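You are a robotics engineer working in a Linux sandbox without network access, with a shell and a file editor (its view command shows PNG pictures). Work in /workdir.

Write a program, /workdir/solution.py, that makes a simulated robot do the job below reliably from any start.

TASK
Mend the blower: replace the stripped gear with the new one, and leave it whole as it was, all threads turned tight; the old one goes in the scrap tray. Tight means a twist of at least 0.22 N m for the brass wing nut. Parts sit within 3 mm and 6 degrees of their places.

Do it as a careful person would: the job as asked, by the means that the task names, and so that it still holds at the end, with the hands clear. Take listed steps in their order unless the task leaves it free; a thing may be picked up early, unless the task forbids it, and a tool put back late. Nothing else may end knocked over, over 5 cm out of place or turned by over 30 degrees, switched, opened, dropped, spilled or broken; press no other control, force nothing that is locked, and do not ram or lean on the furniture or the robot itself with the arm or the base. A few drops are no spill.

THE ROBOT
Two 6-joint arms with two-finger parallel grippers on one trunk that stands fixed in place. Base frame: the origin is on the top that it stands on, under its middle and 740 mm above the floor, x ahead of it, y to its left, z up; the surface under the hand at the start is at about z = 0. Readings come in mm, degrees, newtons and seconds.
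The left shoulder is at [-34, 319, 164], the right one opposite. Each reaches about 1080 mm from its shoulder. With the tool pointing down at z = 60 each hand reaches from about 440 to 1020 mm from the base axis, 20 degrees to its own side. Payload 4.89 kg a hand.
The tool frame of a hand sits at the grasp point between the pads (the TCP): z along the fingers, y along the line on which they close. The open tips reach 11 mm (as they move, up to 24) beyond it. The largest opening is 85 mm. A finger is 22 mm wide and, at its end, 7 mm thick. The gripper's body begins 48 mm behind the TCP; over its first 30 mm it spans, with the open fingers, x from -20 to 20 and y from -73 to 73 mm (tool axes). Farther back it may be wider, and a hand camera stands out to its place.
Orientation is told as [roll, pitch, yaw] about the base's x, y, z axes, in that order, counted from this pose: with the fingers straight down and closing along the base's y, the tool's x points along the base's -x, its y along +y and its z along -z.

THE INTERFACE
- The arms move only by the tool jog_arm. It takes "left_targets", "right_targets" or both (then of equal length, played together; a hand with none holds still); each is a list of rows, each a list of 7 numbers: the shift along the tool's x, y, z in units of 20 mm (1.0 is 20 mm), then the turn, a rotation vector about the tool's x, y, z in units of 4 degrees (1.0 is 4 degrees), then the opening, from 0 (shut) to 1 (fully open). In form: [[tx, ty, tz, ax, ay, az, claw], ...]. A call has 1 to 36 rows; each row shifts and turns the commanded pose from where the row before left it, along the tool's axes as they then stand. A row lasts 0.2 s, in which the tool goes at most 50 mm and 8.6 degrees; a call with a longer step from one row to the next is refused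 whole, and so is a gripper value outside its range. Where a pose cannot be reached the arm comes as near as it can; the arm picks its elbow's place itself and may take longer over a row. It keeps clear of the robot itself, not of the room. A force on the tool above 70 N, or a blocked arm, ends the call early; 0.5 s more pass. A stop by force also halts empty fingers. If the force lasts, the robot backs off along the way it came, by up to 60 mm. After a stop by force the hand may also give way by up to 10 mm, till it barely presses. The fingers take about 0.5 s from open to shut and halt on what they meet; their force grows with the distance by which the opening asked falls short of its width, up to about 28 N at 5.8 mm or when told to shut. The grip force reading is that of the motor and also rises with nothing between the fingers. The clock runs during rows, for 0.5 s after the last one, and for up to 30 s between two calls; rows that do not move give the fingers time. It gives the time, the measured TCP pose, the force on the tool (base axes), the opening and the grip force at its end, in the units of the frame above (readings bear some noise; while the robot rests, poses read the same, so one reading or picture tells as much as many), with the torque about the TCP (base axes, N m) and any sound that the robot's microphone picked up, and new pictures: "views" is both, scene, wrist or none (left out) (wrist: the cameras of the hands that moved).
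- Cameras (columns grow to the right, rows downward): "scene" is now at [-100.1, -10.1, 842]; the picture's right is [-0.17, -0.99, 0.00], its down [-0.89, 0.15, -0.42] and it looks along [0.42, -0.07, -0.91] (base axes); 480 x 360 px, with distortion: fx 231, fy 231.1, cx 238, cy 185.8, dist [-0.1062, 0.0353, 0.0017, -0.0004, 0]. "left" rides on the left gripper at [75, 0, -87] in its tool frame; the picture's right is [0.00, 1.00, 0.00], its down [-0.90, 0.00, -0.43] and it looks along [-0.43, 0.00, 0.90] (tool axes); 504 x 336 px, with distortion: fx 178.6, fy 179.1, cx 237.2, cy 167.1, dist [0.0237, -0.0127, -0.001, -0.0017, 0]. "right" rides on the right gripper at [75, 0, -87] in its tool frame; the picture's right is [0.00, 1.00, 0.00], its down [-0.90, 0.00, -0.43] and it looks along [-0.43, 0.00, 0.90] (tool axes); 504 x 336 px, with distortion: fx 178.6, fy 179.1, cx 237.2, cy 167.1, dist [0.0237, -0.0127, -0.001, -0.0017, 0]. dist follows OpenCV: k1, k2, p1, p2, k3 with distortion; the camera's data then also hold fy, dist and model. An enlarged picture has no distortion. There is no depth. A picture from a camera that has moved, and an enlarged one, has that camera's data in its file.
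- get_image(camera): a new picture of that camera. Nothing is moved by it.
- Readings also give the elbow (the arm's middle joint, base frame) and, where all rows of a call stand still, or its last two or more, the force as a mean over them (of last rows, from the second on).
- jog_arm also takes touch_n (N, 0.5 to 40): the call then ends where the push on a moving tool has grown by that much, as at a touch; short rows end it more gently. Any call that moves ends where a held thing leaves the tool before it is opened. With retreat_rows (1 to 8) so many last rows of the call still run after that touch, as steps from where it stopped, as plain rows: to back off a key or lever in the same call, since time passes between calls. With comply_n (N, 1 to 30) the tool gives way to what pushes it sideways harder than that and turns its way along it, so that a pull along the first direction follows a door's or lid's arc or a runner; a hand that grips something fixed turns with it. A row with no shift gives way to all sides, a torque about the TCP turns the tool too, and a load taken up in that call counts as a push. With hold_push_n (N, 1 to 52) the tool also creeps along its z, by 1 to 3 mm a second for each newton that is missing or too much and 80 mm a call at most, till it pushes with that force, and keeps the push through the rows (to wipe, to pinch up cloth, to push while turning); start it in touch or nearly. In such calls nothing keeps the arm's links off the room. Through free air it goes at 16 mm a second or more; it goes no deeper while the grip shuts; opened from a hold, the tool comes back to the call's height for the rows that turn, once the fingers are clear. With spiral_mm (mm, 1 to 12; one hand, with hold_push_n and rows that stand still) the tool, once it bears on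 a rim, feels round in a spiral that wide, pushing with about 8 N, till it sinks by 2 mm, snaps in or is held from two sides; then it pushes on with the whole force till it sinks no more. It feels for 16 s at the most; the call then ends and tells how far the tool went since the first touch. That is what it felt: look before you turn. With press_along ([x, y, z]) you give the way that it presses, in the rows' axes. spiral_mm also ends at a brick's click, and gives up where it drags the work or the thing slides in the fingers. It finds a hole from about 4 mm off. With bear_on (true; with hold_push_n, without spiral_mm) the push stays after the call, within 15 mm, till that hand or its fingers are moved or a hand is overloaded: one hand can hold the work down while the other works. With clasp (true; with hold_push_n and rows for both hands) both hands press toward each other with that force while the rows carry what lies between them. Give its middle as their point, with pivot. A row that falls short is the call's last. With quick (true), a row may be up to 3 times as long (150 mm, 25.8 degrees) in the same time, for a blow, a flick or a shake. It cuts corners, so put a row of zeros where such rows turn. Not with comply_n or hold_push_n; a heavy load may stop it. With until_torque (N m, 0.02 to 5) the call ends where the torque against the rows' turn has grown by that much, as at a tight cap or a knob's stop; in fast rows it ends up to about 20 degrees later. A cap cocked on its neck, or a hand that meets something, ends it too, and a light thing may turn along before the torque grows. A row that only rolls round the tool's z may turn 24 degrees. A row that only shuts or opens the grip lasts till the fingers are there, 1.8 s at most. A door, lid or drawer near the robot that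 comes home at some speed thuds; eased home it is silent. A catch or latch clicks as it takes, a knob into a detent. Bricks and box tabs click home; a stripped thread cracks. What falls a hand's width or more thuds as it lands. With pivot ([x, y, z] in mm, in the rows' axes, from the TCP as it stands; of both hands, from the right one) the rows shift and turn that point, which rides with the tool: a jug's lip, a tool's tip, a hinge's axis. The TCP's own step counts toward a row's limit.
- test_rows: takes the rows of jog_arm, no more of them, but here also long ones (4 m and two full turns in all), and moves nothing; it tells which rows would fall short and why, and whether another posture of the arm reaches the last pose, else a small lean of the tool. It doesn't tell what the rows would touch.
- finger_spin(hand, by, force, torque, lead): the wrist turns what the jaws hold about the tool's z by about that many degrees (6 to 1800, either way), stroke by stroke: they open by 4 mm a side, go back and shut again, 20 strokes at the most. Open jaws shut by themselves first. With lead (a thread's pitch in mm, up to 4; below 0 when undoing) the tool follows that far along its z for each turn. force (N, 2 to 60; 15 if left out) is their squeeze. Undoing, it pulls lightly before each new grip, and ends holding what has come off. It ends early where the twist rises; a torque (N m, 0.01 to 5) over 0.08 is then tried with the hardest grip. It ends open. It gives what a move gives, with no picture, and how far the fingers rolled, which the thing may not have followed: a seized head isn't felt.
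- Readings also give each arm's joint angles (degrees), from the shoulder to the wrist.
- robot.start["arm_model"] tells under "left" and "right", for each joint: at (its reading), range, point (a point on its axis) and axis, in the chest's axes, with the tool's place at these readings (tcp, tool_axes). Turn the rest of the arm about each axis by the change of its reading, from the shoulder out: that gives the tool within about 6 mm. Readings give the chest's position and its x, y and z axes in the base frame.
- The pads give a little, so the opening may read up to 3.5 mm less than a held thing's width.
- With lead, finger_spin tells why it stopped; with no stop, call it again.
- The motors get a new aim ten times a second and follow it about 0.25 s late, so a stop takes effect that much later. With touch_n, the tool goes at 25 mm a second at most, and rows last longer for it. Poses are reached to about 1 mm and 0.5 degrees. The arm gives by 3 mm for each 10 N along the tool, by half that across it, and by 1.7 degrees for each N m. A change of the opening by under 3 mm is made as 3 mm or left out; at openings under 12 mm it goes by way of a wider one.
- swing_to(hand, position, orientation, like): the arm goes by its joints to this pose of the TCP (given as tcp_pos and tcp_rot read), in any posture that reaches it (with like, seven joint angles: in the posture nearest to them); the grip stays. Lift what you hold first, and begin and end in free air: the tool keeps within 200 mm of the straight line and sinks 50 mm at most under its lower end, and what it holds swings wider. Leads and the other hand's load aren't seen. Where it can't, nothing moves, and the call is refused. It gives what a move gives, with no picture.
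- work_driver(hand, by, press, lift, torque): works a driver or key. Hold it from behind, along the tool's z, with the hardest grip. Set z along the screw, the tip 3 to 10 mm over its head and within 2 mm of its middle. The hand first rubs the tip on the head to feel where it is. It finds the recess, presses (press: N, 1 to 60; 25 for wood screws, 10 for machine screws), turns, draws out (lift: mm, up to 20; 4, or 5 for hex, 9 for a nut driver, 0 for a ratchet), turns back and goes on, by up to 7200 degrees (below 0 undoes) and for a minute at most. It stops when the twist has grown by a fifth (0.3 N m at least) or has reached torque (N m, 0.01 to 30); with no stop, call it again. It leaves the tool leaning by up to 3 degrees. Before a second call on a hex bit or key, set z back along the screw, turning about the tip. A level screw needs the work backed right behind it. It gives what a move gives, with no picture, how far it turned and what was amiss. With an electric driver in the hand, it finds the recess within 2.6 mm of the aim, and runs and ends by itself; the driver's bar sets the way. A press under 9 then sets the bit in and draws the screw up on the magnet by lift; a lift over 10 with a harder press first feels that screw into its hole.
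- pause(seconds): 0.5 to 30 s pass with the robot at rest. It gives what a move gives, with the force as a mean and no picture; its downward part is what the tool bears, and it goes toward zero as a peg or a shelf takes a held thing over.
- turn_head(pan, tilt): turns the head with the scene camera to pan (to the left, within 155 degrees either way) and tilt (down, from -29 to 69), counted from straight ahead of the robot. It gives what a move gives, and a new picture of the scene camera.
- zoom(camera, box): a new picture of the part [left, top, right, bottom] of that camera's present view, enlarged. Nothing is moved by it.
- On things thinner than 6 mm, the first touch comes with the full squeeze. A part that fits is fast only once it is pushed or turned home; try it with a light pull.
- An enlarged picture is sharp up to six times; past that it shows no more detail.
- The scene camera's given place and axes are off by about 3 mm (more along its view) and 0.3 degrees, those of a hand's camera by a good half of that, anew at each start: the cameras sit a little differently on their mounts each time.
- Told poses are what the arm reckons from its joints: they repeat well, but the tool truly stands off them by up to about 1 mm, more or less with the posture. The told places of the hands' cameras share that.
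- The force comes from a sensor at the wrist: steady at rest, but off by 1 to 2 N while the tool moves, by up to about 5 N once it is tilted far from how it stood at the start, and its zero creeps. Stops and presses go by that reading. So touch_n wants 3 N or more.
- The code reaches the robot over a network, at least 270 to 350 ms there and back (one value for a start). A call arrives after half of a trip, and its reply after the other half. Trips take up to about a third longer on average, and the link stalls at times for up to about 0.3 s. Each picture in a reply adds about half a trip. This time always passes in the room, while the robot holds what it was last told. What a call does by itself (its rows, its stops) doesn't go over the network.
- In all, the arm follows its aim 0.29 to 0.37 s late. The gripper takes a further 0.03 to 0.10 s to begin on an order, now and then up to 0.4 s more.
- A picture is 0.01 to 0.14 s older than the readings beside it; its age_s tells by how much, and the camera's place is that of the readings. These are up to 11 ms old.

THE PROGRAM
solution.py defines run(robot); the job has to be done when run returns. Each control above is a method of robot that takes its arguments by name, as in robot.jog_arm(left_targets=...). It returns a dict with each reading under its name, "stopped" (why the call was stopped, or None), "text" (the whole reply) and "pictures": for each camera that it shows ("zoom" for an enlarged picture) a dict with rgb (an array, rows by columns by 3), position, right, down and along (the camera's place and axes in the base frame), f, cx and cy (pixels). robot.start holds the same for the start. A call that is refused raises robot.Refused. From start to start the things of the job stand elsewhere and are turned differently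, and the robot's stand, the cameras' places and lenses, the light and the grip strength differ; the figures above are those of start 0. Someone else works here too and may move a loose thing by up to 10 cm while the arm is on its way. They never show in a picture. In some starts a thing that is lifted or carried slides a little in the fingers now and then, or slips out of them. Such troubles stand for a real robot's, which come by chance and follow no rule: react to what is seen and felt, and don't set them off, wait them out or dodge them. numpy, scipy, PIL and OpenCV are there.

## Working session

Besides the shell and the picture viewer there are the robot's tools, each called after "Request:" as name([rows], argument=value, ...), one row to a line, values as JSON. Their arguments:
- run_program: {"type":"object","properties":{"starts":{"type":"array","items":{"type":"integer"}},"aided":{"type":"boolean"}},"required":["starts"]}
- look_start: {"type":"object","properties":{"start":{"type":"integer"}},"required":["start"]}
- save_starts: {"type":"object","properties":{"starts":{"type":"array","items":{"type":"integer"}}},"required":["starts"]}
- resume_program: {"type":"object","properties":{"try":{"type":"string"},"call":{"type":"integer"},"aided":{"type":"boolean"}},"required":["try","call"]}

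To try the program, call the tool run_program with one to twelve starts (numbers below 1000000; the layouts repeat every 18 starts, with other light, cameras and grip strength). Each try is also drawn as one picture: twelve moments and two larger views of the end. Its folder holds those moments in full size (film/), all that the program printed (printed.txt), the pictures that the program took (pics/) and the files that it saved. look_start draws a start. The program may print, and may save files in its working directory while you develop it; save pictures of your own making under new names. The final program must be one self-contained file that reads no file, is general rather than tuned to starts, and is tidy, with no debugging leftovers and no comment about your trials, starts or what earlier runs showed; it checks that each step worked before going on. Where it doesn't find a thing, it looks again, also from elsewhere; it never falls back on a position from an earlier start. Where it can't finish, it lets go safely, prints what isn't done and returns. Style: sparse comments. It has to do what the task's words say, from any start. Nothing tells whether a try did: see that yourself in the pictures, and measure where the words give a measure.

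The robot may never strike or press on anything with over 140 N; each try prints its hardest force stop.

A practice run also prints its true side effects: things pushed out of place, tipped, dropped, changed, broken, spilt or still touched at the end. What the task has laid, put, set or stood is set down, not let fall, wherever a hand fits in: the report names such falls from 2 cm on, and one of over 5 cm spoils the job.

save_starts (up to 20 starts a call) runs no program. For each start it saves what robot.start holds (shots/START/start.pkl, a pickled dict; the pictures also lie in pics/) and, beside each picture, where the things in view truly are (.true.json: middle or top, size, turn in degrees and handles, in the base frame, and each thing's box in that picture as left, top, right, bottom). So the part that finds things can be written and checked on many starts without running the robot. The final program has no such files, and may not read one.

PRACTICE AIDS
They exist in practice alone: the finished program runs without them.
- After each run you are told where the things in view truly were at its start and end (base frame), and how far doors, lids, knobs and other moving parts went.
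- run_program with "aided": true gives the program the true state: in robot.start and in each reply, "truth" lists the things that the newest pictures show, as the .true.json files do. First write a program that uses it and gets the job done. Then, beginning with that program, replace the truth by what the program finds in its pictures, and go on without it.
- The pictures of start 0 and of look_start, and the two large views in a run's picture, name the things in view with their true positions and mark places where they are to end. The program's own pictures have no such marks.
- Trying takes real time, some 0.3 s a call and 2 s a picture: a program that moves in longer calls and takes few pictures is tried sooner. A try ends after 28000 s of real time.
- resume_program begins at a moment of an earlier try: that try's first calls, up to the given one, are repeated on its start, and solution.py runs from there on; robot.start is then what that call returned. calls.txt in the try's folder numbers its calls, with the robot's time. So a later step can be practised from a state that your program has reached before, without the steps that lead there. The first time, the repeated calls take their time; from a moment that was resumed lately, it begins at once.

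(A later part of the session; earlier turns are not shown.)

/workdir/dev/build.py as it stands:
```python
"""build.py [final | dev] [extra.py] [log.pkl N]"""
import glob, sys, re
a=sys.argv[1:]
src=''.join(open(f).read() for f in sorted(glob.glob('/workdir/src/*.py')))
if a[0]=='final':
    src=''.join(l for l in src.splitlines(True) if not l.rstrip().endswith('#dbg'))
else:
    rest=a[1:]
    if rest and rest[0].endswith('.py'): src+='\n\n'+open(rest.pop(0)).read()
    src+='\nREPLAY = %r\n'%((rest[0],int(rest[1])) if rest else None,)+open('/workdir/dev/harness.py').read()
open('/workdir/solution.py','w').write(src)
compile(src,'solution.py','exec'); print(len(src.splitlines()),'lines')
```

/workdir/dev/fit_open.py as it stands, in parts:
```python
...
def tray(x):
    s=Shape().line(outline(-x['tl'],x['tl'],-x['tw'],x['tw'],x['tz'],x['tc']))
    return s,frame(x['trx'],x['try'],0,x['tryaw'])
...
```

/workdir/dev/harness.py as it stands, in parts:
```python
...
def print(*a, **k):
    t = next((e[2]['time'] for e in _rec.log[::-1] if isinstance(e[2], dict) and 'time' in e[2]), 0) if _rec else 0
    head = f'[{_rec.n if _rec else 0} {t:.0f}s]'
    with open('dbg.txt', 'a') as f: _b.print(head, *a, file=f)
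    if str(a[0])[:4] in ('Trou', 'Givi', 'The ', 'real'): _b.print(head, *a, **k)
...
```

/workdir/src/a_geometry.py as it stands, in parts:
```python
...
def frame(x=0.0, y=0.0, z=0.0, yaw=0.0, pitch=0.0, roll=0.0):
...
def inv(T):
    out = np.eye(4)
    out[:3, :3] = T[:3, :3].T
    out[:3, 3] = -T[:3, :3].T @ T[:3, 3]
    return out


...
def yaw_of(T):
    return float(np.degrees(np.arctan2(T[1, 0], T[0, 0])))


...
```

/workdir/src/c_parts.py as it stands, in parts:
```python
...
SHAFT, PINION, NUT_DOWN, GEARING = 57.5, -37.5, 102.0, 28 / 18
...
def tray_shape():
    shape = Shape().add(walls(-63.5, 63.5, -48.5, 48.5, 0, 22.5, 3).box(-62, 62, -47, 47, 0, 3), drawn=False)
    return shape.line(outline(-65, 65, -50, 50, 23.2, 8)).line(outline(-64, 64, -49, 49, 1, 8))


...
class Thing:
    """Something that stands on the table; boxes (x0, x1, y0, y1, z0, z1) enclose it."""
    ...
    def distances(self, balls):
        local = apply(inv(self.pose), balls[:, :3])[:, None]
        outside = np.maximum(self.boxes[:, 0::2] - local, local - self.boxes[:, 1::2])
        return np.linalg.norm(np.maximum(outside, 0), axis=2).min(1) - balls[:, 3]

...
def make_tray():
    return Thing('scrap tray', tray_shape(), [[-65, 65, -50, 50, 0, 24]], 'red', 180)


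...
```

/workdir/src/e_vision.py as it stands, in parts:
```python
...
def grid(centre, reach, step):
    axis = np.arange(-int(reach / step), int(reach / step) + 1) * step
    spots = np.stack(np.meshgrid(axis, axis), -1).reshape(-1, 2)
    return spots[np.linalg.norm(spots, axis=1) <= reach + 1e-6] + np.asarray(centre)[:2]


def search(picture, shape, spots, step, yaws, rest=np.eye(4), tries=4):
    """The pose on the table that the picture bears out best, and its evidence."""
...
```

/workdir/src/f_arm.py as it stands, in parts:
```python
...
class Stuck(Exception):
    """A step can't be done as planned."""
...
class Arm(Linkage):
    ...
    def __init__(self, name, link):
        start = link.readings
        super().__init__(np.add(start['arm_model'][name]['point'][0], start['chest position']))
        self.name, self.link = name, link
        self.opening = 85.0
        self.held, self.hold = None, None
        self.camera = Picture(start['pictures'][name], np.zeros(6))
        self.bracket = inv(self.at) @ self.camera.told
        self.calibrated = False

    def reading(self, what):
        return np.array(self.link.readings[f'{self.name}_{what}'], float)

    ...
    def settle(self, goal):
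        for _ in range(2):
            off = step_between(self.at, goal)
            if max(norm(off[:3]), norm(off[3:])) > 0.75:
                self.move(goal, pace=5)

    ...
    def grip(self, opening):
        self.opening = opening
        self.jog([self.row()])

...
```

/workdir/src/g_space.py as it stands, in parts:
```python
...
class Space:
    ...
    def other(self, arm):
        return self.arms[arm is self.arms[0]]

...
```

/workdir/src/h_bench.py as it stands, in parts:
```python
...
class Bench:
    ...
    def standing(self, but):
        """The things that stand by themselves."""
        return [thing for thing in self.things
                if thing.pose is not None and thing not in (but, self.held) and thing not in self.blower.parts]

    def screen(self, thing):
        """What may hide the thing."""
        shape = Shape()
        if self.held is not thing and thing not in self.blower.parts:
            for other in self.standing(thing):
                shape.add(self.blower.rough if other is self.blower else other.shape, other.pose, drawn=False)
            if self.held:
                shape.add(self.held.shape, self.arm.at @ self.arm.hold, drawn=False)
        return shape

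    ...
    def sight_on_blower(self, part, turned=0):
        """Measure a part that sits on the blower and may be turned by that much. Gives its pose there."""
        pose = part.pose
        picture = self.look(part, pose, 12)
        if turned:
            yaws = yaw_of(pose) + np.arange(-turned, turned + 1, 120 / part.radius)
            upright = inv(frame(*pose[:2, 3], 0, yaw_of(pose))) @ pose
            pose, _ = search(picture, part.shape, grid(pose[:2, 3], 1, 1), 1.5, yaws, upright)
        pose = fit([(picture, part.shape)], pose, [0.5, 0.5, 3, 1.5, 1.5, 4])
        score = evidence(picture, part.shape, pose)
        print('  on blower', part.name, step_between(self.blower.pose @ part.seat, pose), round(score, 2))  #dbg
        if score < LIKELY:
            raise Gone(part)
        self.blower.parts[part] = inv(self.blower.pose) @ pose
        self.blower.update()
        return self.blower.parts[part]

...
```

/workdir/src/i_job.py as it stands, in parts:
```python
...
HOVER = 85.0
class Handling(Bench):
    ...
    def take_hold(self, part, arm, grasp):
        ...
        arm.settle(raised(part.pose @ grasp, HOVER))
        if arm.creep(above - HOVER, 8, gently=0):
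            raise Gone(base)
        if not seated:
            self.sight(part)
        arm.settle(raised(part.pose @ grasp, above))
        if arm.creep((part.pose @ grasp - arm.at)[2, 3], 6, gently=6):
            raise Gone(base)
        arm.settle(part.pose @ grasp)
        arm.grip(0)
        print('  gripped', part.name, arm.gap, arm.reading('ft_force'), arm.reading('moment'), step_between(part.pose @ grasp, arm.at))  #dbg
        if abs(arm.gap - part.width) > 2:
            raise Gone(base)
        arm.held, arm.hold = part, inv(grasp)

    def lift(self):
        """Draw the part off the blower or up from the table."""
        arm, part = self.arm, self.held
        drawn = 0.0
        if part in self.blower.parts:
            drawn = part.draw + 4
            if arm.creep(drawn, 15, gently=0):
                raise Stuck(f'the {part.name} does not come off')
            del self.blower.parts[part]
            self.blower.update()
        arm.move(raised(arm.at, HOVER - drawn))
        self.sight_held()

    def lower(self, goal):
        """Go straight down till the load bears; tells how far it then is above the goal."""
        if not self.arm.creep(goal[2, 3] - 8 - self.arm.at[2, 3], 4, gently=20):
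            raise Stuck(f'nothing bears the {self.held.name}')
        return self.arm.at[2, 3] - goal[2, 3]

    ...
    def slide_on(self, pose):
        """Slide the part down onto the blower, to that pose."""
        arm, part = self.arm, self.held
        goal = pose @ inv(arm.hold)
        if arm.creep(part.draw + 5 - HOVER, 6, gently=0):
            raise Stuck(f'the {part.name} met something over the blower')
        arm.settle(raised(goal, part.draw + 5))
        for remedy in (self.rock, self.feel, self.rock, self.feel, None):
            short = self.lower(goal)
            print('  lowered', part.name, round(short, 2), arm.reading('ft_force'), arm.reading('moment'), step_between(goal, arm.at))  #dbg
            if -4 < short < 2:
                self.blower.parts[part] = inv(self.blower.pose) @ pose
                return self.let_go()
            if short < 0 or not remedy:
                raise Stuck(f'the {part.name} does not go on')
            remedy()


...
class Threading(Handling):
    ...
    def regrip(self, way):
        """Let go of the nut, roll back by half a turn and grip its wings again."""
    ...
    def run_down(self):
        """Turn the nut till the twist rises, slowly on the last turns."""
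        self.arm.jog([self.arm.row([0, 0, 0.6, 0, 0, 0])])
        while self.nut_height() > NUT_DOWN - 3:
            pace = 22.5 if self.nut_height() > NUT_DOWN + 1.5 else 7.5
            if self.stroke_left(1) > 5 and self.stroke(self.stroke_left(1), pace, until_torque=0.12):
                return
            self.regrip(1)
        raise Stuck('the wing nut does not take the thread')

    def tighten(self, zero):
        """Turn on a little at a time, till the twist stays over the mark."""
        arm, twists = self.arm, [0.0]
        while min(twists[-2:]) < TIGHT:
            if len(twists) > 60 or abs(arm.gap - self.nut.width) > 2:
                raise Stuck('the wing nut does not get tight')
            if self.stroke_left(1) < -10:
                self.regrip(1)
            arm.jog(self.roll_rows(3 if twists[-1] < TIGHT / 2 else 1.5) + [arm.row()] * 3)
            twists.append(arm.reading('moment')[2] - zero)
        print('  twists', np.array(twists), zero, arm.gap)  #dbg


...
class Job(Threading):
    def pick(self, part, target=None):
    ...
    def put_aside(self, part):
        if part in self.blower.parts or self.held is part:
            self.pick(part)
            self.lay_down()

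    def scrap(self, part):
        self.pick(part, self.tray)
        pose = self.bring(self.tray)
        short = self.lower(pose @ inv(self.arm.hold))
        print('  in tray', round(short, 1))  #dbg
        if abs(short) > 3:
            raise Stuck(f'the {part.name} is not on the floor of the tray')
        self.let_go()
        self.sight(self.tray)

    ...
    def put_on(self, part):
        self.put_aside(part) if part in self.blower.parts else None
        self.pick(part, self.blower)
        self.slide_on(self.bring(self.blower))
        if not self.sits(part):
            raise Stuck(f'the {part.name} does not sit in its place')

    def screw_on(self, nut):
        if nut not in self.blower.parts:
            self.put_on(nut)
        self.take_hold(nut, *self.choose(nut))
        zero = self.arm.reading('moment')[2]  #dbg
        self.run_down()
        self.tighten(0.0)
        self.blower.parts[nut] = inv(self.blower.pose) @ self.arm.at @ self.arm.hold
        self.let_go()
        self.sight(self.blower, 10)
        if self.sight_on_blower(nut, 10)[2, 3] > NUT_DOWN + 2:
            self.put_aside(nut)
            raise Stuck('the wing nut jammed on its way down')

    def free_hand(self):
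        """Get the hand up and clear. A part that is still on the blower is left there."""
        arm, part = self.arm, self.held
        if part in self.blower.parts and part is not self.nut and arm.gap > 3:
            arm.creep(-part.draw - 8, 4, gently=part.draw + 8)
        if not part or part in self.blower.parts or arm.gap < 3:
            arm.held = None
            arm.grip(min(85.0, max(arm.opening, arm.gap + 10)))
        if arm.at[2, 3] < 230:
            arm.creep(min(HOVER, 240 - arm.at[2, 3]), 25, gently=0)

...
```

```bash
cd /workdir && cat > dev/ed.py <<'E'
def sub(f,a,b,n=1):
    f='/workdir/src/'+[x for x in __import__('os').listdir('/workdir/src') if x.startswith(f)][0]
    s=open(f).read(); assert s.count(a)>=1,(f,a); open(f,'w').write(s.replace(a,b) if n==0 else s.replace(a,b,n))
E
cd dev && python - <<'E'
from ed import sub
sub('c_',"""    return Thing('scrap tray', tray_shape(), [[-65, 65, -50, 50, 0, 24]], 'red', 180)""",
"""    sides = [[-65, -61, -50, 50, 0, 24], [61, 65, -50, 50, 0, 24], [-65, 65, -50, -46, 0, 24], [-65, 65, 46, 50, 0, 24]]
    return Thing('scrap tray', tray_shape(), [[-65, 65, -50, 50, 0, 3], *sides], 'red', 180)""")
sub('h_',"""        for other in self.standing(thing):
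            free &= other.distances(np.c_[flat, np.full(len(flat), 10.0), np.zeros(len(flat))]) > 3
""","""        for other in self.standing(thing):
            if (thing, other) != (self.tray, self.old):
                free &= other.distances(np.c_[flat, np.full(len(flat), 10.0), np.zeros(len(flat))]) > 3
""")
sub('h_',"""            upright = inv(frame(*pose[:2, 3], 0, yaw_of(pose))) @ pose
            pose, _ = search(picture, part.shape, grid(pose[:2, 3], 1, 1), 1.5, yaws, upright)
""","""            rests = [inv(frame(*pose[:2, 3], 0, yaw_of(pose))) @ pose]
            if part is self.nut:
                rests = [frame(z=self.blower.pose[2, 3] + z) for z in np.linspace(NUT_DOWN, part.seat[2, 3], 5)]
            found = [search(picture, part.shape, grid(pose[:2, 3], 1, 1), 1.5, yaws, rest, tries=2) for rest in rests]
            pose = max(found, key=lambda one: one[1])[0]
""")
sub('i_',"""    def lower(self, goal):""","""    def lower(self, goal, gently=20):""")
sub('i_',"4, gently=20):","4, gently):")
sub('i_',"""            short = self.lower(goal)
            print('  lowered'""","""            short = self.lower(goal, gently=HOVER)
            print('  lowered'""")
sub('i_',"""        arm.settle(part.pose @ grasp)
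        arm.grip(0)
""","""        arm.settle(part.pose @ grasp)
        arm.idle_twist = arm.reading('moment')[2]
        arm.grip(0)
""")
sub('f_',"""        self.held, self.hold = None, None
""","""        self.held, self.hold, self.idle_twist = None, None, 0.0
""")
sub('i_',"""        \"\"\"Turn the nut till the twist rises, slowly on the last turns.\"\"\"""","""        \"\"\"Turn the nut down, slowly on the last turns; tells whether the twist rose.\"\"\"""")
sub('i_',"""until_torque=0.12):
                return
            self.regrip(1)
        raise Stuck('the wing nut does not take the thread')

    def tighten(self, zero):""","""until_torque=0.12):
                return True
            self.regrip(1)
        return False

    def tighten(self):""")
sub('i_',"[2] - zero)","[2] - arm.idle_twist)")
sub('i_',"np.array(twists), zero,","np.array(twists), arm.idle_twist,")
sub('i_',"""        zero = self.arm.reading('moment')[2]  #dbg
        self.run_down()
        self.tighten(0.0)
""","""        bears = self.run_down()
        if bears:
            self.tighten()
""")
sub('i_',"""        if self.sight_on_blower(nut, 10)[2, 3] > NUT_DOWN + 2:
            self.put_aside(nut)
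            raise Stuck('the wing nut jammed on its way down')
""","""        if self.sight_on_blower(nut, 10)[2, 3] > NUT_DOWN + 2.5:
            self.put_aside(nut)
            raise Stuck('the wing nut did not go down the thread')
        if not bears:
            raise Stuck('the wing nut is not tight yet')
""")
sub('i_',"""        self.put_aside(part) if part in self.blower.parts else None
""","""        if part in self.blower.parts:
            self.put_aside(part)
""")
sub('i_',"""    def scrap(self, part):
        self.pick(part, self.tray)
""","""    def scrap(self, part):
        if self.held is not part and np.all(np.abs((inv(self.tray.pose) @ part.pose)[:3, 3]) < [50, 35, 10]):
            return
        self.pick(part, self.tray)
""")
sub('i_',"""        if not part or part in self.blower.parts or arm.gap < 3:
            arm.held = None
            arm.grip(min(85.0, max(arm.opening, arm.gap + 10)))
""","""        if not part or part in self.blower.parts or arm.gap < 3:
            arm.held = None
            arm.grip(arm.opening or min(85.0, arm.gap + 10))
""")
E
cd .. && python dev/build.py dev
```

```text
1682 lines
```

Request:
run_program(starts=[188,195,194,191,183,189])

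```text
start 188: the program ran to its end; ended at 674 s after 304 calls; force stops 0; side effects: none; picture: runs/015_start188/film.png
truly, at the start (base frame, mm): blower housing middle [350.0, 173.0, 58.0], turned -110.0 degrees; new gear middle [360.0, -306.0, 13.0], turned -92.0 degrees; crank wheel middle [317.0, 104.0, 97.0], turned -110.0 degrees; gear cover middle [330.0, 140.0, 92.0], turned -110.0 degrees; hand crank middle [303.0, 64.0, 153.0], turned -110.0 degrees; brass wing nut middle [337.0, 158.0, 113.0], turned -110.0 degrees; scrap tray top [277.0, 470.0, 4.0], turned -90.0 degrees; leaflet middle [632.0, -206.0, 133.0], turned -90.0 degrees; scrap tray middle [277.0, 470.0, 12.0], turned -90.0 degrees
truly, at the end (base frame, mm): blower housing middle [350.0, 173.0, 58.0], turned -110.0 degrees; crank wheel middle [317.0, 105.0, 97.0], turned -115.0 degrees; gear cover middle [330.0, 140.0, 92.0], turned -110.0 degrees; hand crank middle [299.0, 65.0, 153.0], turned -115.0 degrees; brass wing nut middle [337.0, 158.0, 112.0], turned -142.0 degrees; stripped gear middle [276.0, 448.0, 17.0], turned -110.0 degrees; scrap tray top [277.0, 470.0, 4.0], turned -90.0 degrees
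[302 667s] The blower is mended.
[304 673s] real 1062 cpu 30

start 195: the program ran to its end; ended at 848 s after 402 calls; force stops 0; side effects: none; picture: runs/015_start195/film.png
truly, at the start (base frame, mm): blower housing middle [235.0, -116.0, 58.0], turned -49.0 degrees; new gear middle [285.0, -354.0, 13.0], turned -90.0 degrees; crank wheel middle [280.0, -178.0, 97.0], turned -46.0 degrees; gear cover middle [256.0, -150.0, 92.0], turned -49.0 degrees; hand crank middle [310.0, -209.0, 153.0], turned -46.0 degrees; brass wing nut middle [242.0, -134.0, 113.0], turned -49.0 degrees; scrap tray top [296.0, 132.0, 4.0], turned 180.0 degrees; leaflet middle [622.0, -238.0, 133.0], turned -93.0 degrees; scrap tray middle [296.0, 132.0, 12.0], turned 180.0 degrees
truly, at the end (base frame, mm): blower housing middle [235.0, -116.0, 58.0], turned -49.0 degrees; new gear middle [242.0, -134.0, 67.0], turned -71.0 degrees; crank wheel middle [279.0, -177.0, 97.0], turned -50.0 degrees; gear cover middle [255.0, -148.0, 92.0], turned -49.0 degrees; hand crank middle [503.0, 99.0, 28.0], turned -30.0 degrees; brass wing nut middle [242.0, -134.0, 112.0], turned -90.0 degrees; stripped gear middle [274.0, 131.0, 17.0], turned -40.0 degrees; scrap tray top [296.0, 132.0, 4.0], turned 180.0 degrees
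[269 607s] Trouble: the wing nut does not get tight.
[294 653s] Trouble: the wing nut does not get tight.
[319 698s] Trouble: the wing nut does not get tight.
[344 743s] Trouble: the wing nut does not get tight.
[372 791s] Trouble: the wing nut does not get tight.
[398 838s] Trouble: the wing nut does not get tight.
[398 838s] Giving up, as the wing nut does not get tight. Not done: tighten the wing nut, put on the crank.
[402 848s] real 1304 cpu 41

start 194: the program ran to its end; ended at 753 s after 333 calls; force stops 0; side effects: none; picture: runs/015_start194/film.png
truly, at the start (base frame, mm): blower housing middle [182.0, -194.0, 58.0], turned -36.0 degrees; new gear middle [292.0, -302.0, 13.0], turned -85.0 degrees; crank wheel middle [239.0, -244.0, 97.0], turned -36.0 degrees; gear cover middle [209.0, -222.0, 92.0], turned -36.0 degrees; hand crank middle [274.0, -269.0, 153.0], turned -36.0 degrees; brass wing nut middle [193.0, -210.0, 113.0], turned -36.0 degrees; scrap tray top [277.0, 370.0, 4.0], turned -90.0 degrees; leaflet middle [556.0, -351.0, 133.0], turned -102.0 degrees
truly, at the end (base frame, mm): blower housing middle [182.0, -194.0, 58.0], turned -36.0 degrees; crank wheel middle [239.0, -244.0, 97.0], turned -36.0 degrees; gear cover middle [209.0, -223.0, 92.0], turned -36.0 degrees; hand crank middle [274.0, -270.0, 153.0], turned -36.0 degrees; brass wing nut middle [193.0, -210.0, 112.0], turned -64.0 degrees; stripped gear middle [277.0, 347.0, 17.0], turned -30.0 degrees; scrap tray top [277.0, 370.0, 4.0], turned -90.0 degrees
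[174 396s] Trouble: the cover has slipped out.
[185 416s] Trouble: the cover is not where it was.
[299 688s] Trouble: the crank has slipped out.
[331 746s] The blower is mended.
[333 753s] real 1075 cpu 42

start 191: the program ran to its end; ended at 665 s after 288 calls; force stops 0; side effects: none; picture: runs/015_start191/film.png
truly, at the start (base frame, mm): blower housing middle [262.0, -263.0, 58.0], turned -107.0 degrees; new gear middle [304.0, -390.0, 13.0], turned -70.0 degrees; crank wheel middle [233.0, -334.0, 97.0], turned -107.0 degrees; gear cover middle [244.0, -298.0, 92.0], turned -107.0 degrees; hand crank middle [221.0, -375.0, 153.0], turned -107.0 degrees; brass wing nut middle [250.0, -279.0, 113.0], turned -107.0 degrees; scrap tray top [204.0, 21.0, 4.0], turned -106.0 degrees; leaflet middle [593.0, -47.0, 133.0], turned -34.0 degrees; scrap tray middle [204.0, 21.0, 12.0], turned -106.0 degrees
truly, at the end (base frame, mm): blower housing middle [262.0, -263.0, 58.0], turned -107.0 degrees; new gear middle [250.0, -279.0, 67.0], turned -169.0 degrees; crank wheel middle [233.0, -334.0, 97.0], turned -107.0 degrees; gear cover middle [244.0, -298.0, 92.0], turned -107.0 degrees; hand crank middle [220.0, -375.0, 153.0], turned -107.0 degrees; brass wing nut middle [250.0, -279.0, 112.0], turned -136.0 degrees; stripped gear middle [209.0, 42.0, 17.0], turned -46.0 degrees; scrap tray top [204.0, 21.0, 4.0], turned -106.0 degrees
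[286 658s] The blower is mended.
[288 665s] real 931 cpu 33

start 183: the program ran to its end; ended at 668 s after 300 calls; force stops 0; side effects: none; picture: runs/015_start183/film.png
truly, at the start (base frame, mm): blower housing middle [179.0, 20.0, 58.0], turned -87.0 degrees; gear cover middle [175.0, -18.0, 92.0], turned -87.0 degrees; hand crank middle [179.0, -99.0, 153.0], turned -87.0 degrees; brass wing nut middle [174.0, 2.0, 113.0], turned -87.0 degrees; scrap tray top [227.0, 320.0, 4.0], turned -90.0 degrees; leaflet middle [437.0, -381.0, 133.0], turned -93.0 degrees
truly, at the end (base frame, mm): blower housing middle [179.0, 21.0, 58.0], turned -87.0 degrees; crank wheel middle [177.0, -55.0, 97.0], turned -84.0 degrees; gear cover middle [175.0, -18.0, 92.0], turned -87.0 degrees; hand crank middle [182.0, -98.0, 153.0], turned -84.0 degrees; brass wing nut middle [174.0, 2.0, 112.0], turned -111.0 degrees; stripped gear middle [228.0, 297.0, 17.0], turned -110.0 degrees; scrap tray top [227.0, 320.0, 4.0], turned -90.0 degrees
[298 662s] The blower is mended.
[300 668s] real 990 cpu 32

start 189: the program ran to its end; ended at 680 s after 293 calls; force stops 0; side effects: none; picture: runs/015_start189/film.png
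truly, at the start (base frame, mm): blower housing middle [320.0, -241.0, 58.0], turned -135.0 degrees; new gear middle [202.0, -371.0, 13.0], turned -96.0 degrees; crank wheel middle [262.0, -290.0, 97.0], turned -135.0 degrees; gear cover middle [289.0, -263.0, 92.0], turned -135.0 degrees; hand crank middle [232.0, -321.0, 153.0], turned -135.0 degrees; brass wing nut middle [303.0, -249.0, 113.0], turned -135.0 degrees; scrap tray top [277.0, 270.0, 4.0], turned -90.0 degrees; leaflet middle [607.0, -373.0, 133.0], turned -83.0 degrees
truly, at the end (base frame, mm): blower housing middle [320.0, -241.0, 58.0], turned -135.0 degrees; crank wheel middle [262.0, -290.0, 97.0], turned -131.0 degrees; gear cover middle [289.0, -263.0, 92.0], turned -134.0 degrees; hand crank middle [234.0, -323.0, 153.0], turned -131.0 degrees; brass wing nut middle [303.0, -249.0, 112.0], turned 22.0 degrees; stripped gear middle [278.0, 293.0, 17.0], turned -110.0 degrees; scrap tray top [277.0, 270.0, 4.0], turned -90.0 degrees
[291 673s] The blower is mended.
[293 680s] real 1032 cpu 34
```

```bash
cd /workdir && cut -c1-210 runs/015_start195/dbg.txt | grep -v '  go ' | sed -n '1,400p' | awk 'NR<12 || /stroke|twist|Trouble|on blower|lowered|rock|feel/' | tail -70
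```

```text
[4 6s] find blower None [ 233. -114.] 104 -> [ 247. -140.] -48 0.34
[9 14s] leaflet [ 592. -260.] -4 0.24
[10 17s] leaflet [ 533. -237.] -3 0.5
[11 17s] find scrap tray None [302. 130.] 64 -> [288. 126.] 0 0.19
[15 25s] find scrap tray left [ 349. -181.] 128 -> [ 377. -119.] 42 0.03
[19 33s] find scrap tray None [302. 129.] 64 -> [298. 127.] 0 0.46
[20 33s] find new gear None [ 289. -356.] 35 -> [ 289. -360.] 10 0.51
[20 33s] choose crank None ('left', 0, 0, 40)
[23 42s]   sight blower [-8.51  0.89 -0.24  0.    0.05  0.22] 0.31
[26 47s]   sight blower [ 0.19 -1.43  0.13 -0.06  0.02  0.18] 0.42
[29 52s]   sight blower [ 0.67 -2.25  0.    0.01 -0.03  1.82] 0.22
[33 57s]   on blower crank [-0.26 -0.77 -0.04  0.39  2.66  1.55] 0.68
[53 93s]   on blower wing nut [-0.01 -0.41 -7.97 -0.96 -0.23  0.05] 0.7
[58 112s]   stroke -170 [-0.2 -0.3  0.5] [ 0.04 -0.04  0.01] [ 242.2 -134.1  130.2] 41.5 None
[60 120s]   stroke -181 [-0.2 -0.7  0.5] [ 0.12 -0.03  0.01] [ 241.8 -134.   130.9] 41.5 None
[62 127s]   stroke -180 [ 0.  -0.9  0.5] [0.11 0.   0.03] [ 241.6 -134.1  131.4] 41.5 None
[64 135s]   stroke -180 [-3.3 -0.5  0.3] [ 0.04 -0.01 -0.01] [ 241.7 -134.2  132. ] 41.5 None
[66 142s]   stroke -180 [-3.3 -0.1  1. ] [ 0.08  0.02 -0.04] [ 241.8 -134.2  132.3] 41.5 None
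[68 149s]   stroke -180 [ 0.5 -0.8  0.2] [0.08 0.07 0.01] [ 241.6 -134.1  133.3] 41.5 None
[70 157s]   stroke -180 [-2.8 -1.1  1. ] [ 0.07  0.03 -0.03] [ 241.6 -134.2  133.8] 41.5 None
[72 164s]   stroke -180 [-3.1 -0.7  0.7] [ 0.07 -0.04 -0.04] [ 241.7 -134.3  134.2] 41.5 None
[74 172s]   stroke -180 [-3.  -0.6  0.6] [ 0.07  0.02 -0.03] [ 241.8 -134.3  135.2] 41.5 None
[76 179s]   stroke -180 [-2.7 -1.6  0.3] [ 0.09  0.02 -0.03] [ 241.6 -134.5  135.6] 41.5 None
[78 187s]   stroke -180 [-3.1 -0.6  0.6] [ 0.04  0.04 -0.04] [ 241.6 -134.3  136.1] 41.5 None
[83 198s]   stroke -180 [ 0.3 -0.4  0.5] [0.09 0.05 0.01] [ 242.  -134.   136.9] 41.5 None
[88 210s]   stroke -180 [ 0.1 -0.8  0.1] [0.07 0.02 0.01] [ 241.8 -133.9  137.1] 41.5 None
[160 350s]   lowered new gear 19.32 [ 0.3 -1.  -1.6] [ 0.03 -0.05 -0.01] [ -0.43   0.6  -19.33   0.04   0.05  -0.16]
[161 354s]   rock , 564.1]
[162 356s]   lowered new gear 0.12 [ 0.4 -0.3 -1.7] [ 0.03 -0.02  0.01] [-0.38  0.07 -0.13 -0.26 -0.05 -0.26]
[166 359s]   on blower new gear [ 0.16  0.21 -0.02  0.13 -0.36 80.3 ] 0.4
[187 403s]   lowered cover 0.36 [ 0.  -0.6 -1.8] [ 0.04 -0.01  0.  ] [ 0.42  0.3  -0.35 -0.07 -0.32  0.14]
[191 406s]   on blower cover [-0.04  0.05 -0.12  0.18 -0.1   0.15] 0.69
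[209 440s]   lowered wing nut 4.28 [ 0.  -4.3 -1.6] [-0.01  0.05  0.  ] [ 0.04  0.86 -4.26  0.21 -0.21  0.01]
[210 444s]   rock 0, 564.1]
[211 445s]   lowered wing nut -1.62 [-0.3 -0.8  1. ] [ 0.   -0.09  0.04] [ 1.39  0.62  1.65 -0.09  0.1  -0.38]
[215 449s]   on blower wing nut [ 0.25 -0.57 -0.37 -1.6   0.02 -1.58] 0.37
[219 452s]   on blower wing nut [  0.48  -0.54  -0.41  -1.07  -0.78 -16.61] 0.71
[226 475s]   stroke 173 [-3.7 -7.4  1.5] [0.   0.08 0.02] [ 241.1 -134.4  137. ] 41.5 None
[228 483s]   stroke 180 [-4.6 -5.5  1.6] [-0.07 -0.03  0.02] [ 240.9 -134.5  135.5] 41.5 None
[230 491s]   stroke 180 [-4.3 -5.9  1.4] [-0.08 -0.03  0.02] [ 241.3 -134.4  135. ] 41.5 None
[232 500s]   stroke 180 [-3.7 -6.7  0.3] [0.02 0.03 0.04] [ 240.9 -134.5  134. ] 41.5 None
[234 507s]   stroke 180 [-4.1 -6.   1.5] [-0.06 -0.04  0.02] [ 241.3 -134.1  133.7] 41.5 None
[236 515s]   stroke 180 [-4.  -6.2  0.3] [0.09 0.   0.04] [ 241.  -134.3  132.8] 41.5 None
[238 524s]   stroke 180 [-3.6 -5.3  1.7] [-0.14  0.02  0.03] [ 241.  -134.4  132.6] 41.5 None
[240 531s]   stroke 180 [-3.7 -6.1  1.6] [-0.07  0.02  0.04] [ 241.4 -134.2  131.8] 41.5 None
[242 539s]   stroke 180 [-4.3 -6.1  2.1] [0.1  0.02 0.03] [ 240.8 -134.3  131.2] 41.5 None
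[244 548s]   stroke 180 [-3.4 -7.7  2.3] [0.07 0.04 0.03] [ 241.5 -134.1  130.7] 41.5 None
[246 559s]   stroke 180 [-3.5 -7.1  0.4] [-0.16 -0.11  0.02] [ 241.3 -134.1  129.5] 41.5 None
[248 569s]   stroke 179 [-3.1 -4.6  0.2] [-0.02  0.03  0.04] [ 241.2 -134.   129.4] 41.5 None
[250 576s]   stroke 180 [-0.2 -1.   0.3] [ 0.04 -0.08 -0.13] [ 242.4 -133.5  129.2] 41.5 stopped in row 3 (left hand): the torque grew by the amount asked; the commanded pose is now the measured one
[269 607s] Trouble: the wing nut does not get tight.
[275 616s]   on blower wing nut [  0.54   0.21  -8.33   1.23   0.14 -34.29] 0.71
[281 631s]   stroke 154 [ 0.1 -2.2  0.3] [ 0.09 -0.08 -0.29] [ 242.4 -133.6  129.4] 41.5 stopped in row 2 (left hand): the torque grew by the amount asked; the commanded pose is now the measured one
[294 653s] Trouble: the wing nut does not get tight.
[300 661s]   on blower wing nut [  0.41   0.2   -7.97   1.26  -0.5  -35.83] 0.71
[306 676s]   stroke 153 [-0.9  0.2  1.7] [ 0.03 -0.1  -0.26] [ 241.7 -133.9  129.9] 41.5 stopped in row 2 (left hand): the torque grew by the amount asked; the commanded pose is now the measured one
[319 698s] Trouble: the wing nut does not get tight.
[325 706s]   on blower wing nut [  0.48   0.25  -7.86   1.38  -0.59 -37.25] 0.71
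[331 721s]   stroke 152 [-0.8 -0.5  0.7] [ 0.07 -0.13 -0.29] [ 241.4 -133.7  130.1] 41.5 stopped in row 2 (left hand): the torque grew by the amount asked; the commanded pose is now the measured one
[344 743s] Trouble: the wing nut does not get tight.
[350 751s]   on blower wing nut [  0.37   0.31  -7.76   1.32  -0.36 -38.54] 0.7
[358 768s]   stroke 150 [-1.1 -0.5  0.9] [ 0.01 -0.12 -0.3 ] [ 242.3 -133.6  129.8] 41.5 stopped in row 2 (left hand): the torque grew by the amount asked; the commanded pose is now the measured one
[372 791s] Trouble: the wing nut does not get tight.
[378 799s]   on blower wing nut [  0.5    0.21  -7.68   1.27  -0.7  -39.78] 0.71
[386 818s]   stroke 149 [-1.  -0.8  1.2] [ 0.07 -0.15 -0.31] [ 241.  -133.7  129.2] 41.5 stopped in row 2 (left hand): the torque grew by the amount asked; the commanded pose is now the measured one
[398 838s] Trouble: the wing nut does not get tight.
```

```bash
cd /workdir && cut -c1-210 runs/015_start194/dbg.txt | grep -v stroke | sed -n '1,400p' | tail -95
```

```text
[148 338s]   go left [ 189. -208.  179.] [ 68. 604. 255.  -4.  -6.  39.] 4 240
[150 347s]   held new gear [ 0.12  0.13 -0.01  0.24 -0.14  0.01] 0.44 0 0 0 22.2
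[151 347s]   sight blower [-4.17  0.03 -0.22  0.    0.07 -0.26] 0.39
[156 356s]   lowered new gear 62.29 [-0.2  0.1 -1.3] [ 0.02 -0.01  0.  ] [ -7.83  -0.13 -61.8   -0.3   -0.06  -0.08]
[157 360s]   rock 1, 564.0]
left joints allow a turn about the tool's z of: [210.0, -130.0]
chest position: [-0.1, 0.1, 163.9]
chest axes: [[1.0, 0.0, 0.0], [0.0, 1.0, 0.0], [0.0, 0.0, 1.0]]
head pan, tilt: [0.1, 65.9]
[158 362s]   lowered new gear 62.19 [-0.4 -0.4 -1.2] [ 0.07 -0.03  0.01] [ -7.81   0.1  -61.7   -0.31   0.24  -0.18]
[159 370s]   feel l went since the first touch: [3.6, -2.4, -62.0]
chest position: [-0.1, 0.1, 163.9]
chest axes: [[1.0, 0.0, 0.0], [0.0, 1.0, 0.0], [0.0, 0.0, 1.0]]
head pan, tilt: [0.1, 65.9]
stopped in row 2 (left hand): it sank and bears again, or is held from two sides; the commanded pose is now the measured one
[160 371s]   lowered new gear 0.09 [-0.4 -0.2 -1.1] [ 0.05 -0.02  0.01] [-4.   -0.23  0.44 -0.12 -1.06 -0.27]
[163 375s]   sight blower [ 4.51  0.08 -0.06 -0.01  0.02  0.16] 0.37
[164 375s]   on blower new gear [   0.3     0.25   -0.36    0.     -0.07 -140.26] 0.39
[164 375s] choose cover blower ('left', 0, 0, 0)
[165 375s]   go left [444. 117. 116.] [ 22. 471. 194.   0.  -0.  -8.] 2 176
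[167 382s]   sight cover [ 0.05 -0.11  0.04  0.   -0.    0.02] 0.78
[169 387s]   sight cover [-0.13  0.11 -0.12  0.   -0.11  0.01] 0.73
[173 394s]   gripped cover 26.1 [0.1 0.1 1.1] [ 0.04 -0.49  0.  ] [-0.03 -0.44 -0.24 -0.09 -0.24  0.05]
[174 396s] Trouble: the cover has slipped out.
[177 402s]   go left [440. 119. 290.] [ 22. 466. 368.  -0.   0.  -0.] 2 290
[180 404s] find cover left [441. 122.] 74 -> [425. 132.] -29 0.79
[180 404s] choose cover blower ('left', 0, 0, 0)
[181 404s]   go left [446. 120. 116.] [ 22. 471. 194.  -0.  -0.  -8.] 2 290
[183 410s]   sight cover [-0.6   0.38  0.11 -0.01 -0.07 -0.06] 0.78
[185 416s]   sight cover [-0.66 -0.14 -0.    0.    0.   -2.02] 0.0
[185 416s] Trouble: the cover is not where it was.
[188 422s]   go left [442. 122. 290.] [ 22. 466. 368.  -0.   0.  -0.] 2 290
[191 425s] find cover left [457. 197.] 74 -> [441. 209.] -28 0.73
[191 425s] choose cover blower ('left', 0, 0, 1)
[192 425s]   go left [462. 197. 116.] [ 12. 440. 194.  -0.  -0. -16.] 2 290
[194 431s]   sight cover [-0.7   0.07 -0.03 -0.   -0.03 -0.11] 0.78
[197 438s]   sight cover [-0.31 -0.   -0.05  0.   -0.11  0.  ] 0.74
[203 447s]   gripped cover 26.1 [-0.3 -0.2  0.6] [-0.02 -0.18 -0.04] [ 0.12 -0.27 -0.61  0.4  -0.25  0.04]
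[205 450s]   held cover [ 0.26  0.12  0.42 -0.24  0.03  0.02] 0.77 0 0 0 26.1
[206 450s]   go left [ 286. -124.  198.] [ 54. 573. 276.   0.  -0.  18.] 2 198
[208 455s]   sight blower [-0.13  0.08 -0.28  0.07 -0.07  0.  ] 0.4
[209 455s]   go left [ 211. -224.  198.] [ 65. 647. 276.   0.  -0.  29.] 4 240
[211 459s]   held cover [-0.01  0.    0.06 -0.03  0.04  0.  ] 0.67 0 0 0 26.1
[213 470s]   lowered cover 0.45 [-0.1 -0.3 -1.9] [ 0.04 -0.03  0.  ] [-0.41 -0.19 -0.45 -0.02 -0.19  0.04]
[216 474s]   sight blower [ 0.61 -0.46  0.23 -0.11 -0.06 -0.08] 0.63
[217 474s]   on blower cover [-0.04 -0.05 -0.16  0.18 -0.14  0.  ] 0.65
[217 474s] choose wing nut blower ('left', 270, 0, 4)
[218 474s]   go left [ 401. -200.  112.] [ 50. 694. 190.  -0.  -0.  20.] 4 199
[220 479s]   sight wing nut [-0.05  0.15 -0.03  0.   -0.    0.07] 0.66
[223 485s]   sight wing nut [ 0.08  0.   -0.26 -0.11 -0.02 -0.04] 0.62
[227 493s]   gripped wing nut 41.7 [-0.1 -0.3  0.5] [0.05 0.02 0.  ] [-0.4  -0.46 -0.19  0.01  0.06  0.01]
[229 495s]   held wing nut [ 0.16  0.36  0.47  0.29 -0.84 -0.49] 0.65 0 0 0 41.7
[230 495s]   go left [ 192. -210.  223.] [ 67. 631. 301.  -1.   0. -60.] 4 223
[232 500s]   held wing nut [ 0.21  0.12 -0.26  0.31 -0.11  0.21] 0.67 0 0 0 41.7
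[233 500s]   sight blower [ 0.43  0.01  0.18 -0.13  0.11 -0.13] 0.55
[237 511s]   lowered wing nut -1.53 [-0.5 -0.1  0.7] [ 0.02 -0.03  0.  ] [ 0.31 -0.4   1.53 -0.11  0.04  0.32]
[240 515s]   sight blower [ 0.41 -0.13 -0.24 -0.09 -0.07  0.05] 0.5
[241 515s]   on blower wing nut [-0.41 -0.06 -0.79 -1.09 -0.42 -0.49] 0.71
[241 515s] choose wing nut None ('left', 270, 0, 4)
[242 515s]   go left [ 193. -210.  221.] [ 66. 624. 300.   1.  -1. -61.] 2 222
[244 518s]   sight blower [-0.32 -0.27  0.01  0.07  0.01  0.07] 0.55
[245 518s]   on blower wing nut [-0.48  0.03 -0.9  -1.22 -0.31 -0.66] 0.72
[249 531s]   gripped wing nut 41.7 [-3.4  4.1  3.8] [0.07 0.12 0.  ] [ 0.16 -0.34 -0.6   0.05  0.32  0.27]
[286 664s]   twists [0.   0.08 0.07 0.08 0.23 0.14 0.21 0.18 0.25 0.27 0.34 0.35] 0.01 41.7
[289 668s]   sight blower [ 0.27  0.29 -0.15  0.03  0.08 -0.18] 0.5
[290 668s]   on blower wing nut [ -0.6   -0.05  -7.91  -1.1    0.16 -28.01] 0.69
[290 668s] choose crank blower ('left', 0, 0, 1)
[291 668s]   go left [345. -40. 113.] [ 43. 545. 190.   1.   5.  14.] 2 214
[293 676s]   sight crank [ 0.05 -0.37 -0.22 -0.02  0.05  0.08] 0.6
[296 682s]   sight crank [ 0.12  0.17 -0.01  0.    0.01 -0.02] 0.6
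[298 687s]   gripped crank 19.9 [-1.  -0.2  0.8] [ 0.09 -0.09  0.  ] [ 0.06 -0.31  0.12  0.1   0.18  0.01]
[299 688s] Trouble: the crank has slipped out.
[302 694s]   go left [379. -60. 290.] [ 43. 561. 368.  -0.   0.  -0.] 2 290
[305 697s] find crank left [379. -60.] 128 -> [343. -40.] -30 0.47
[305 697s] choose crank blower ('left', 0, 0, 1)
[306 697s]   go left [346. -41. 113.] [ 43. 546. 190.   1.   5.  14.] 2 290
[308 705s]   sight crank [-0.78  0.27  0.    0.01 -0.01 -0.01] 0.58
[311 712s]   sight crank [ 0.05 -0.19 -0.06 -0.01  0.01  0.14] 0.58
[315 719s]   gripped crank 19.9 [-0.4  0.   0.6] [-0.02 -0.01  0.  ] [ 0.28  0.4   1.05 -0.09  0.6   0.02]
[317 721s]   held crank [ 0.46  0.15 -1.   -0.08 -0.45 -0.06] 0.61 0 0 0 19.9
[318 721s]   go left [ 239. -245.  236.] [ 64. 677. 314.   0.   0.  27.] 2 236
[320 725s]   held crank [-0.03  0.09 -0.48 -0.03  0.84  0.18] 0.57 0 0 0 19.9
[321 725s]   sight blower [-0.23  0.17 -0.09  0.12 -0.1   0.18] 0.6
[325 735s]   lowered crank 14.38 [0.  1.3 0.4] [0.09 0.04 0.  ] [  0.1    0.35 -14.38   0.13  -0.04  -0.18]
[326 740s]   rock 1, 564.0]
left joints allow a turn about the tool's z of: [200.0, -140.0]
chest position: [-0.1, 0.1, 163.9]
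chest axes: [[1.0, 0.0, 0.0], [0.0, 1.0, 0.0], [0.0, 0.0, 1.0]]
head pan, tilt: [0.1, 65.9]
[327 742s]   lowered crank -0.02 [-0.2  1.5  0.8] [0.01 0.   0.  ] [ 0.4   0.14  0.02 -0.17  0.26 -0.18]
[330 746s]   sight blower [-0.32  0.05 -0.16  0.04  0.08 -0.04] 0.58
[331 746s]   on blower crank [-0.06  0.2  -1.04  0.16  1.67  0.02] 0.68
[331 746s] The blower is mended.
[332 746s]   go left [ 36. 255. 685.] [ 45. 100. 763.   0.   0.   0.] 2 685
[333 753s] real 1075 cpu 42
```

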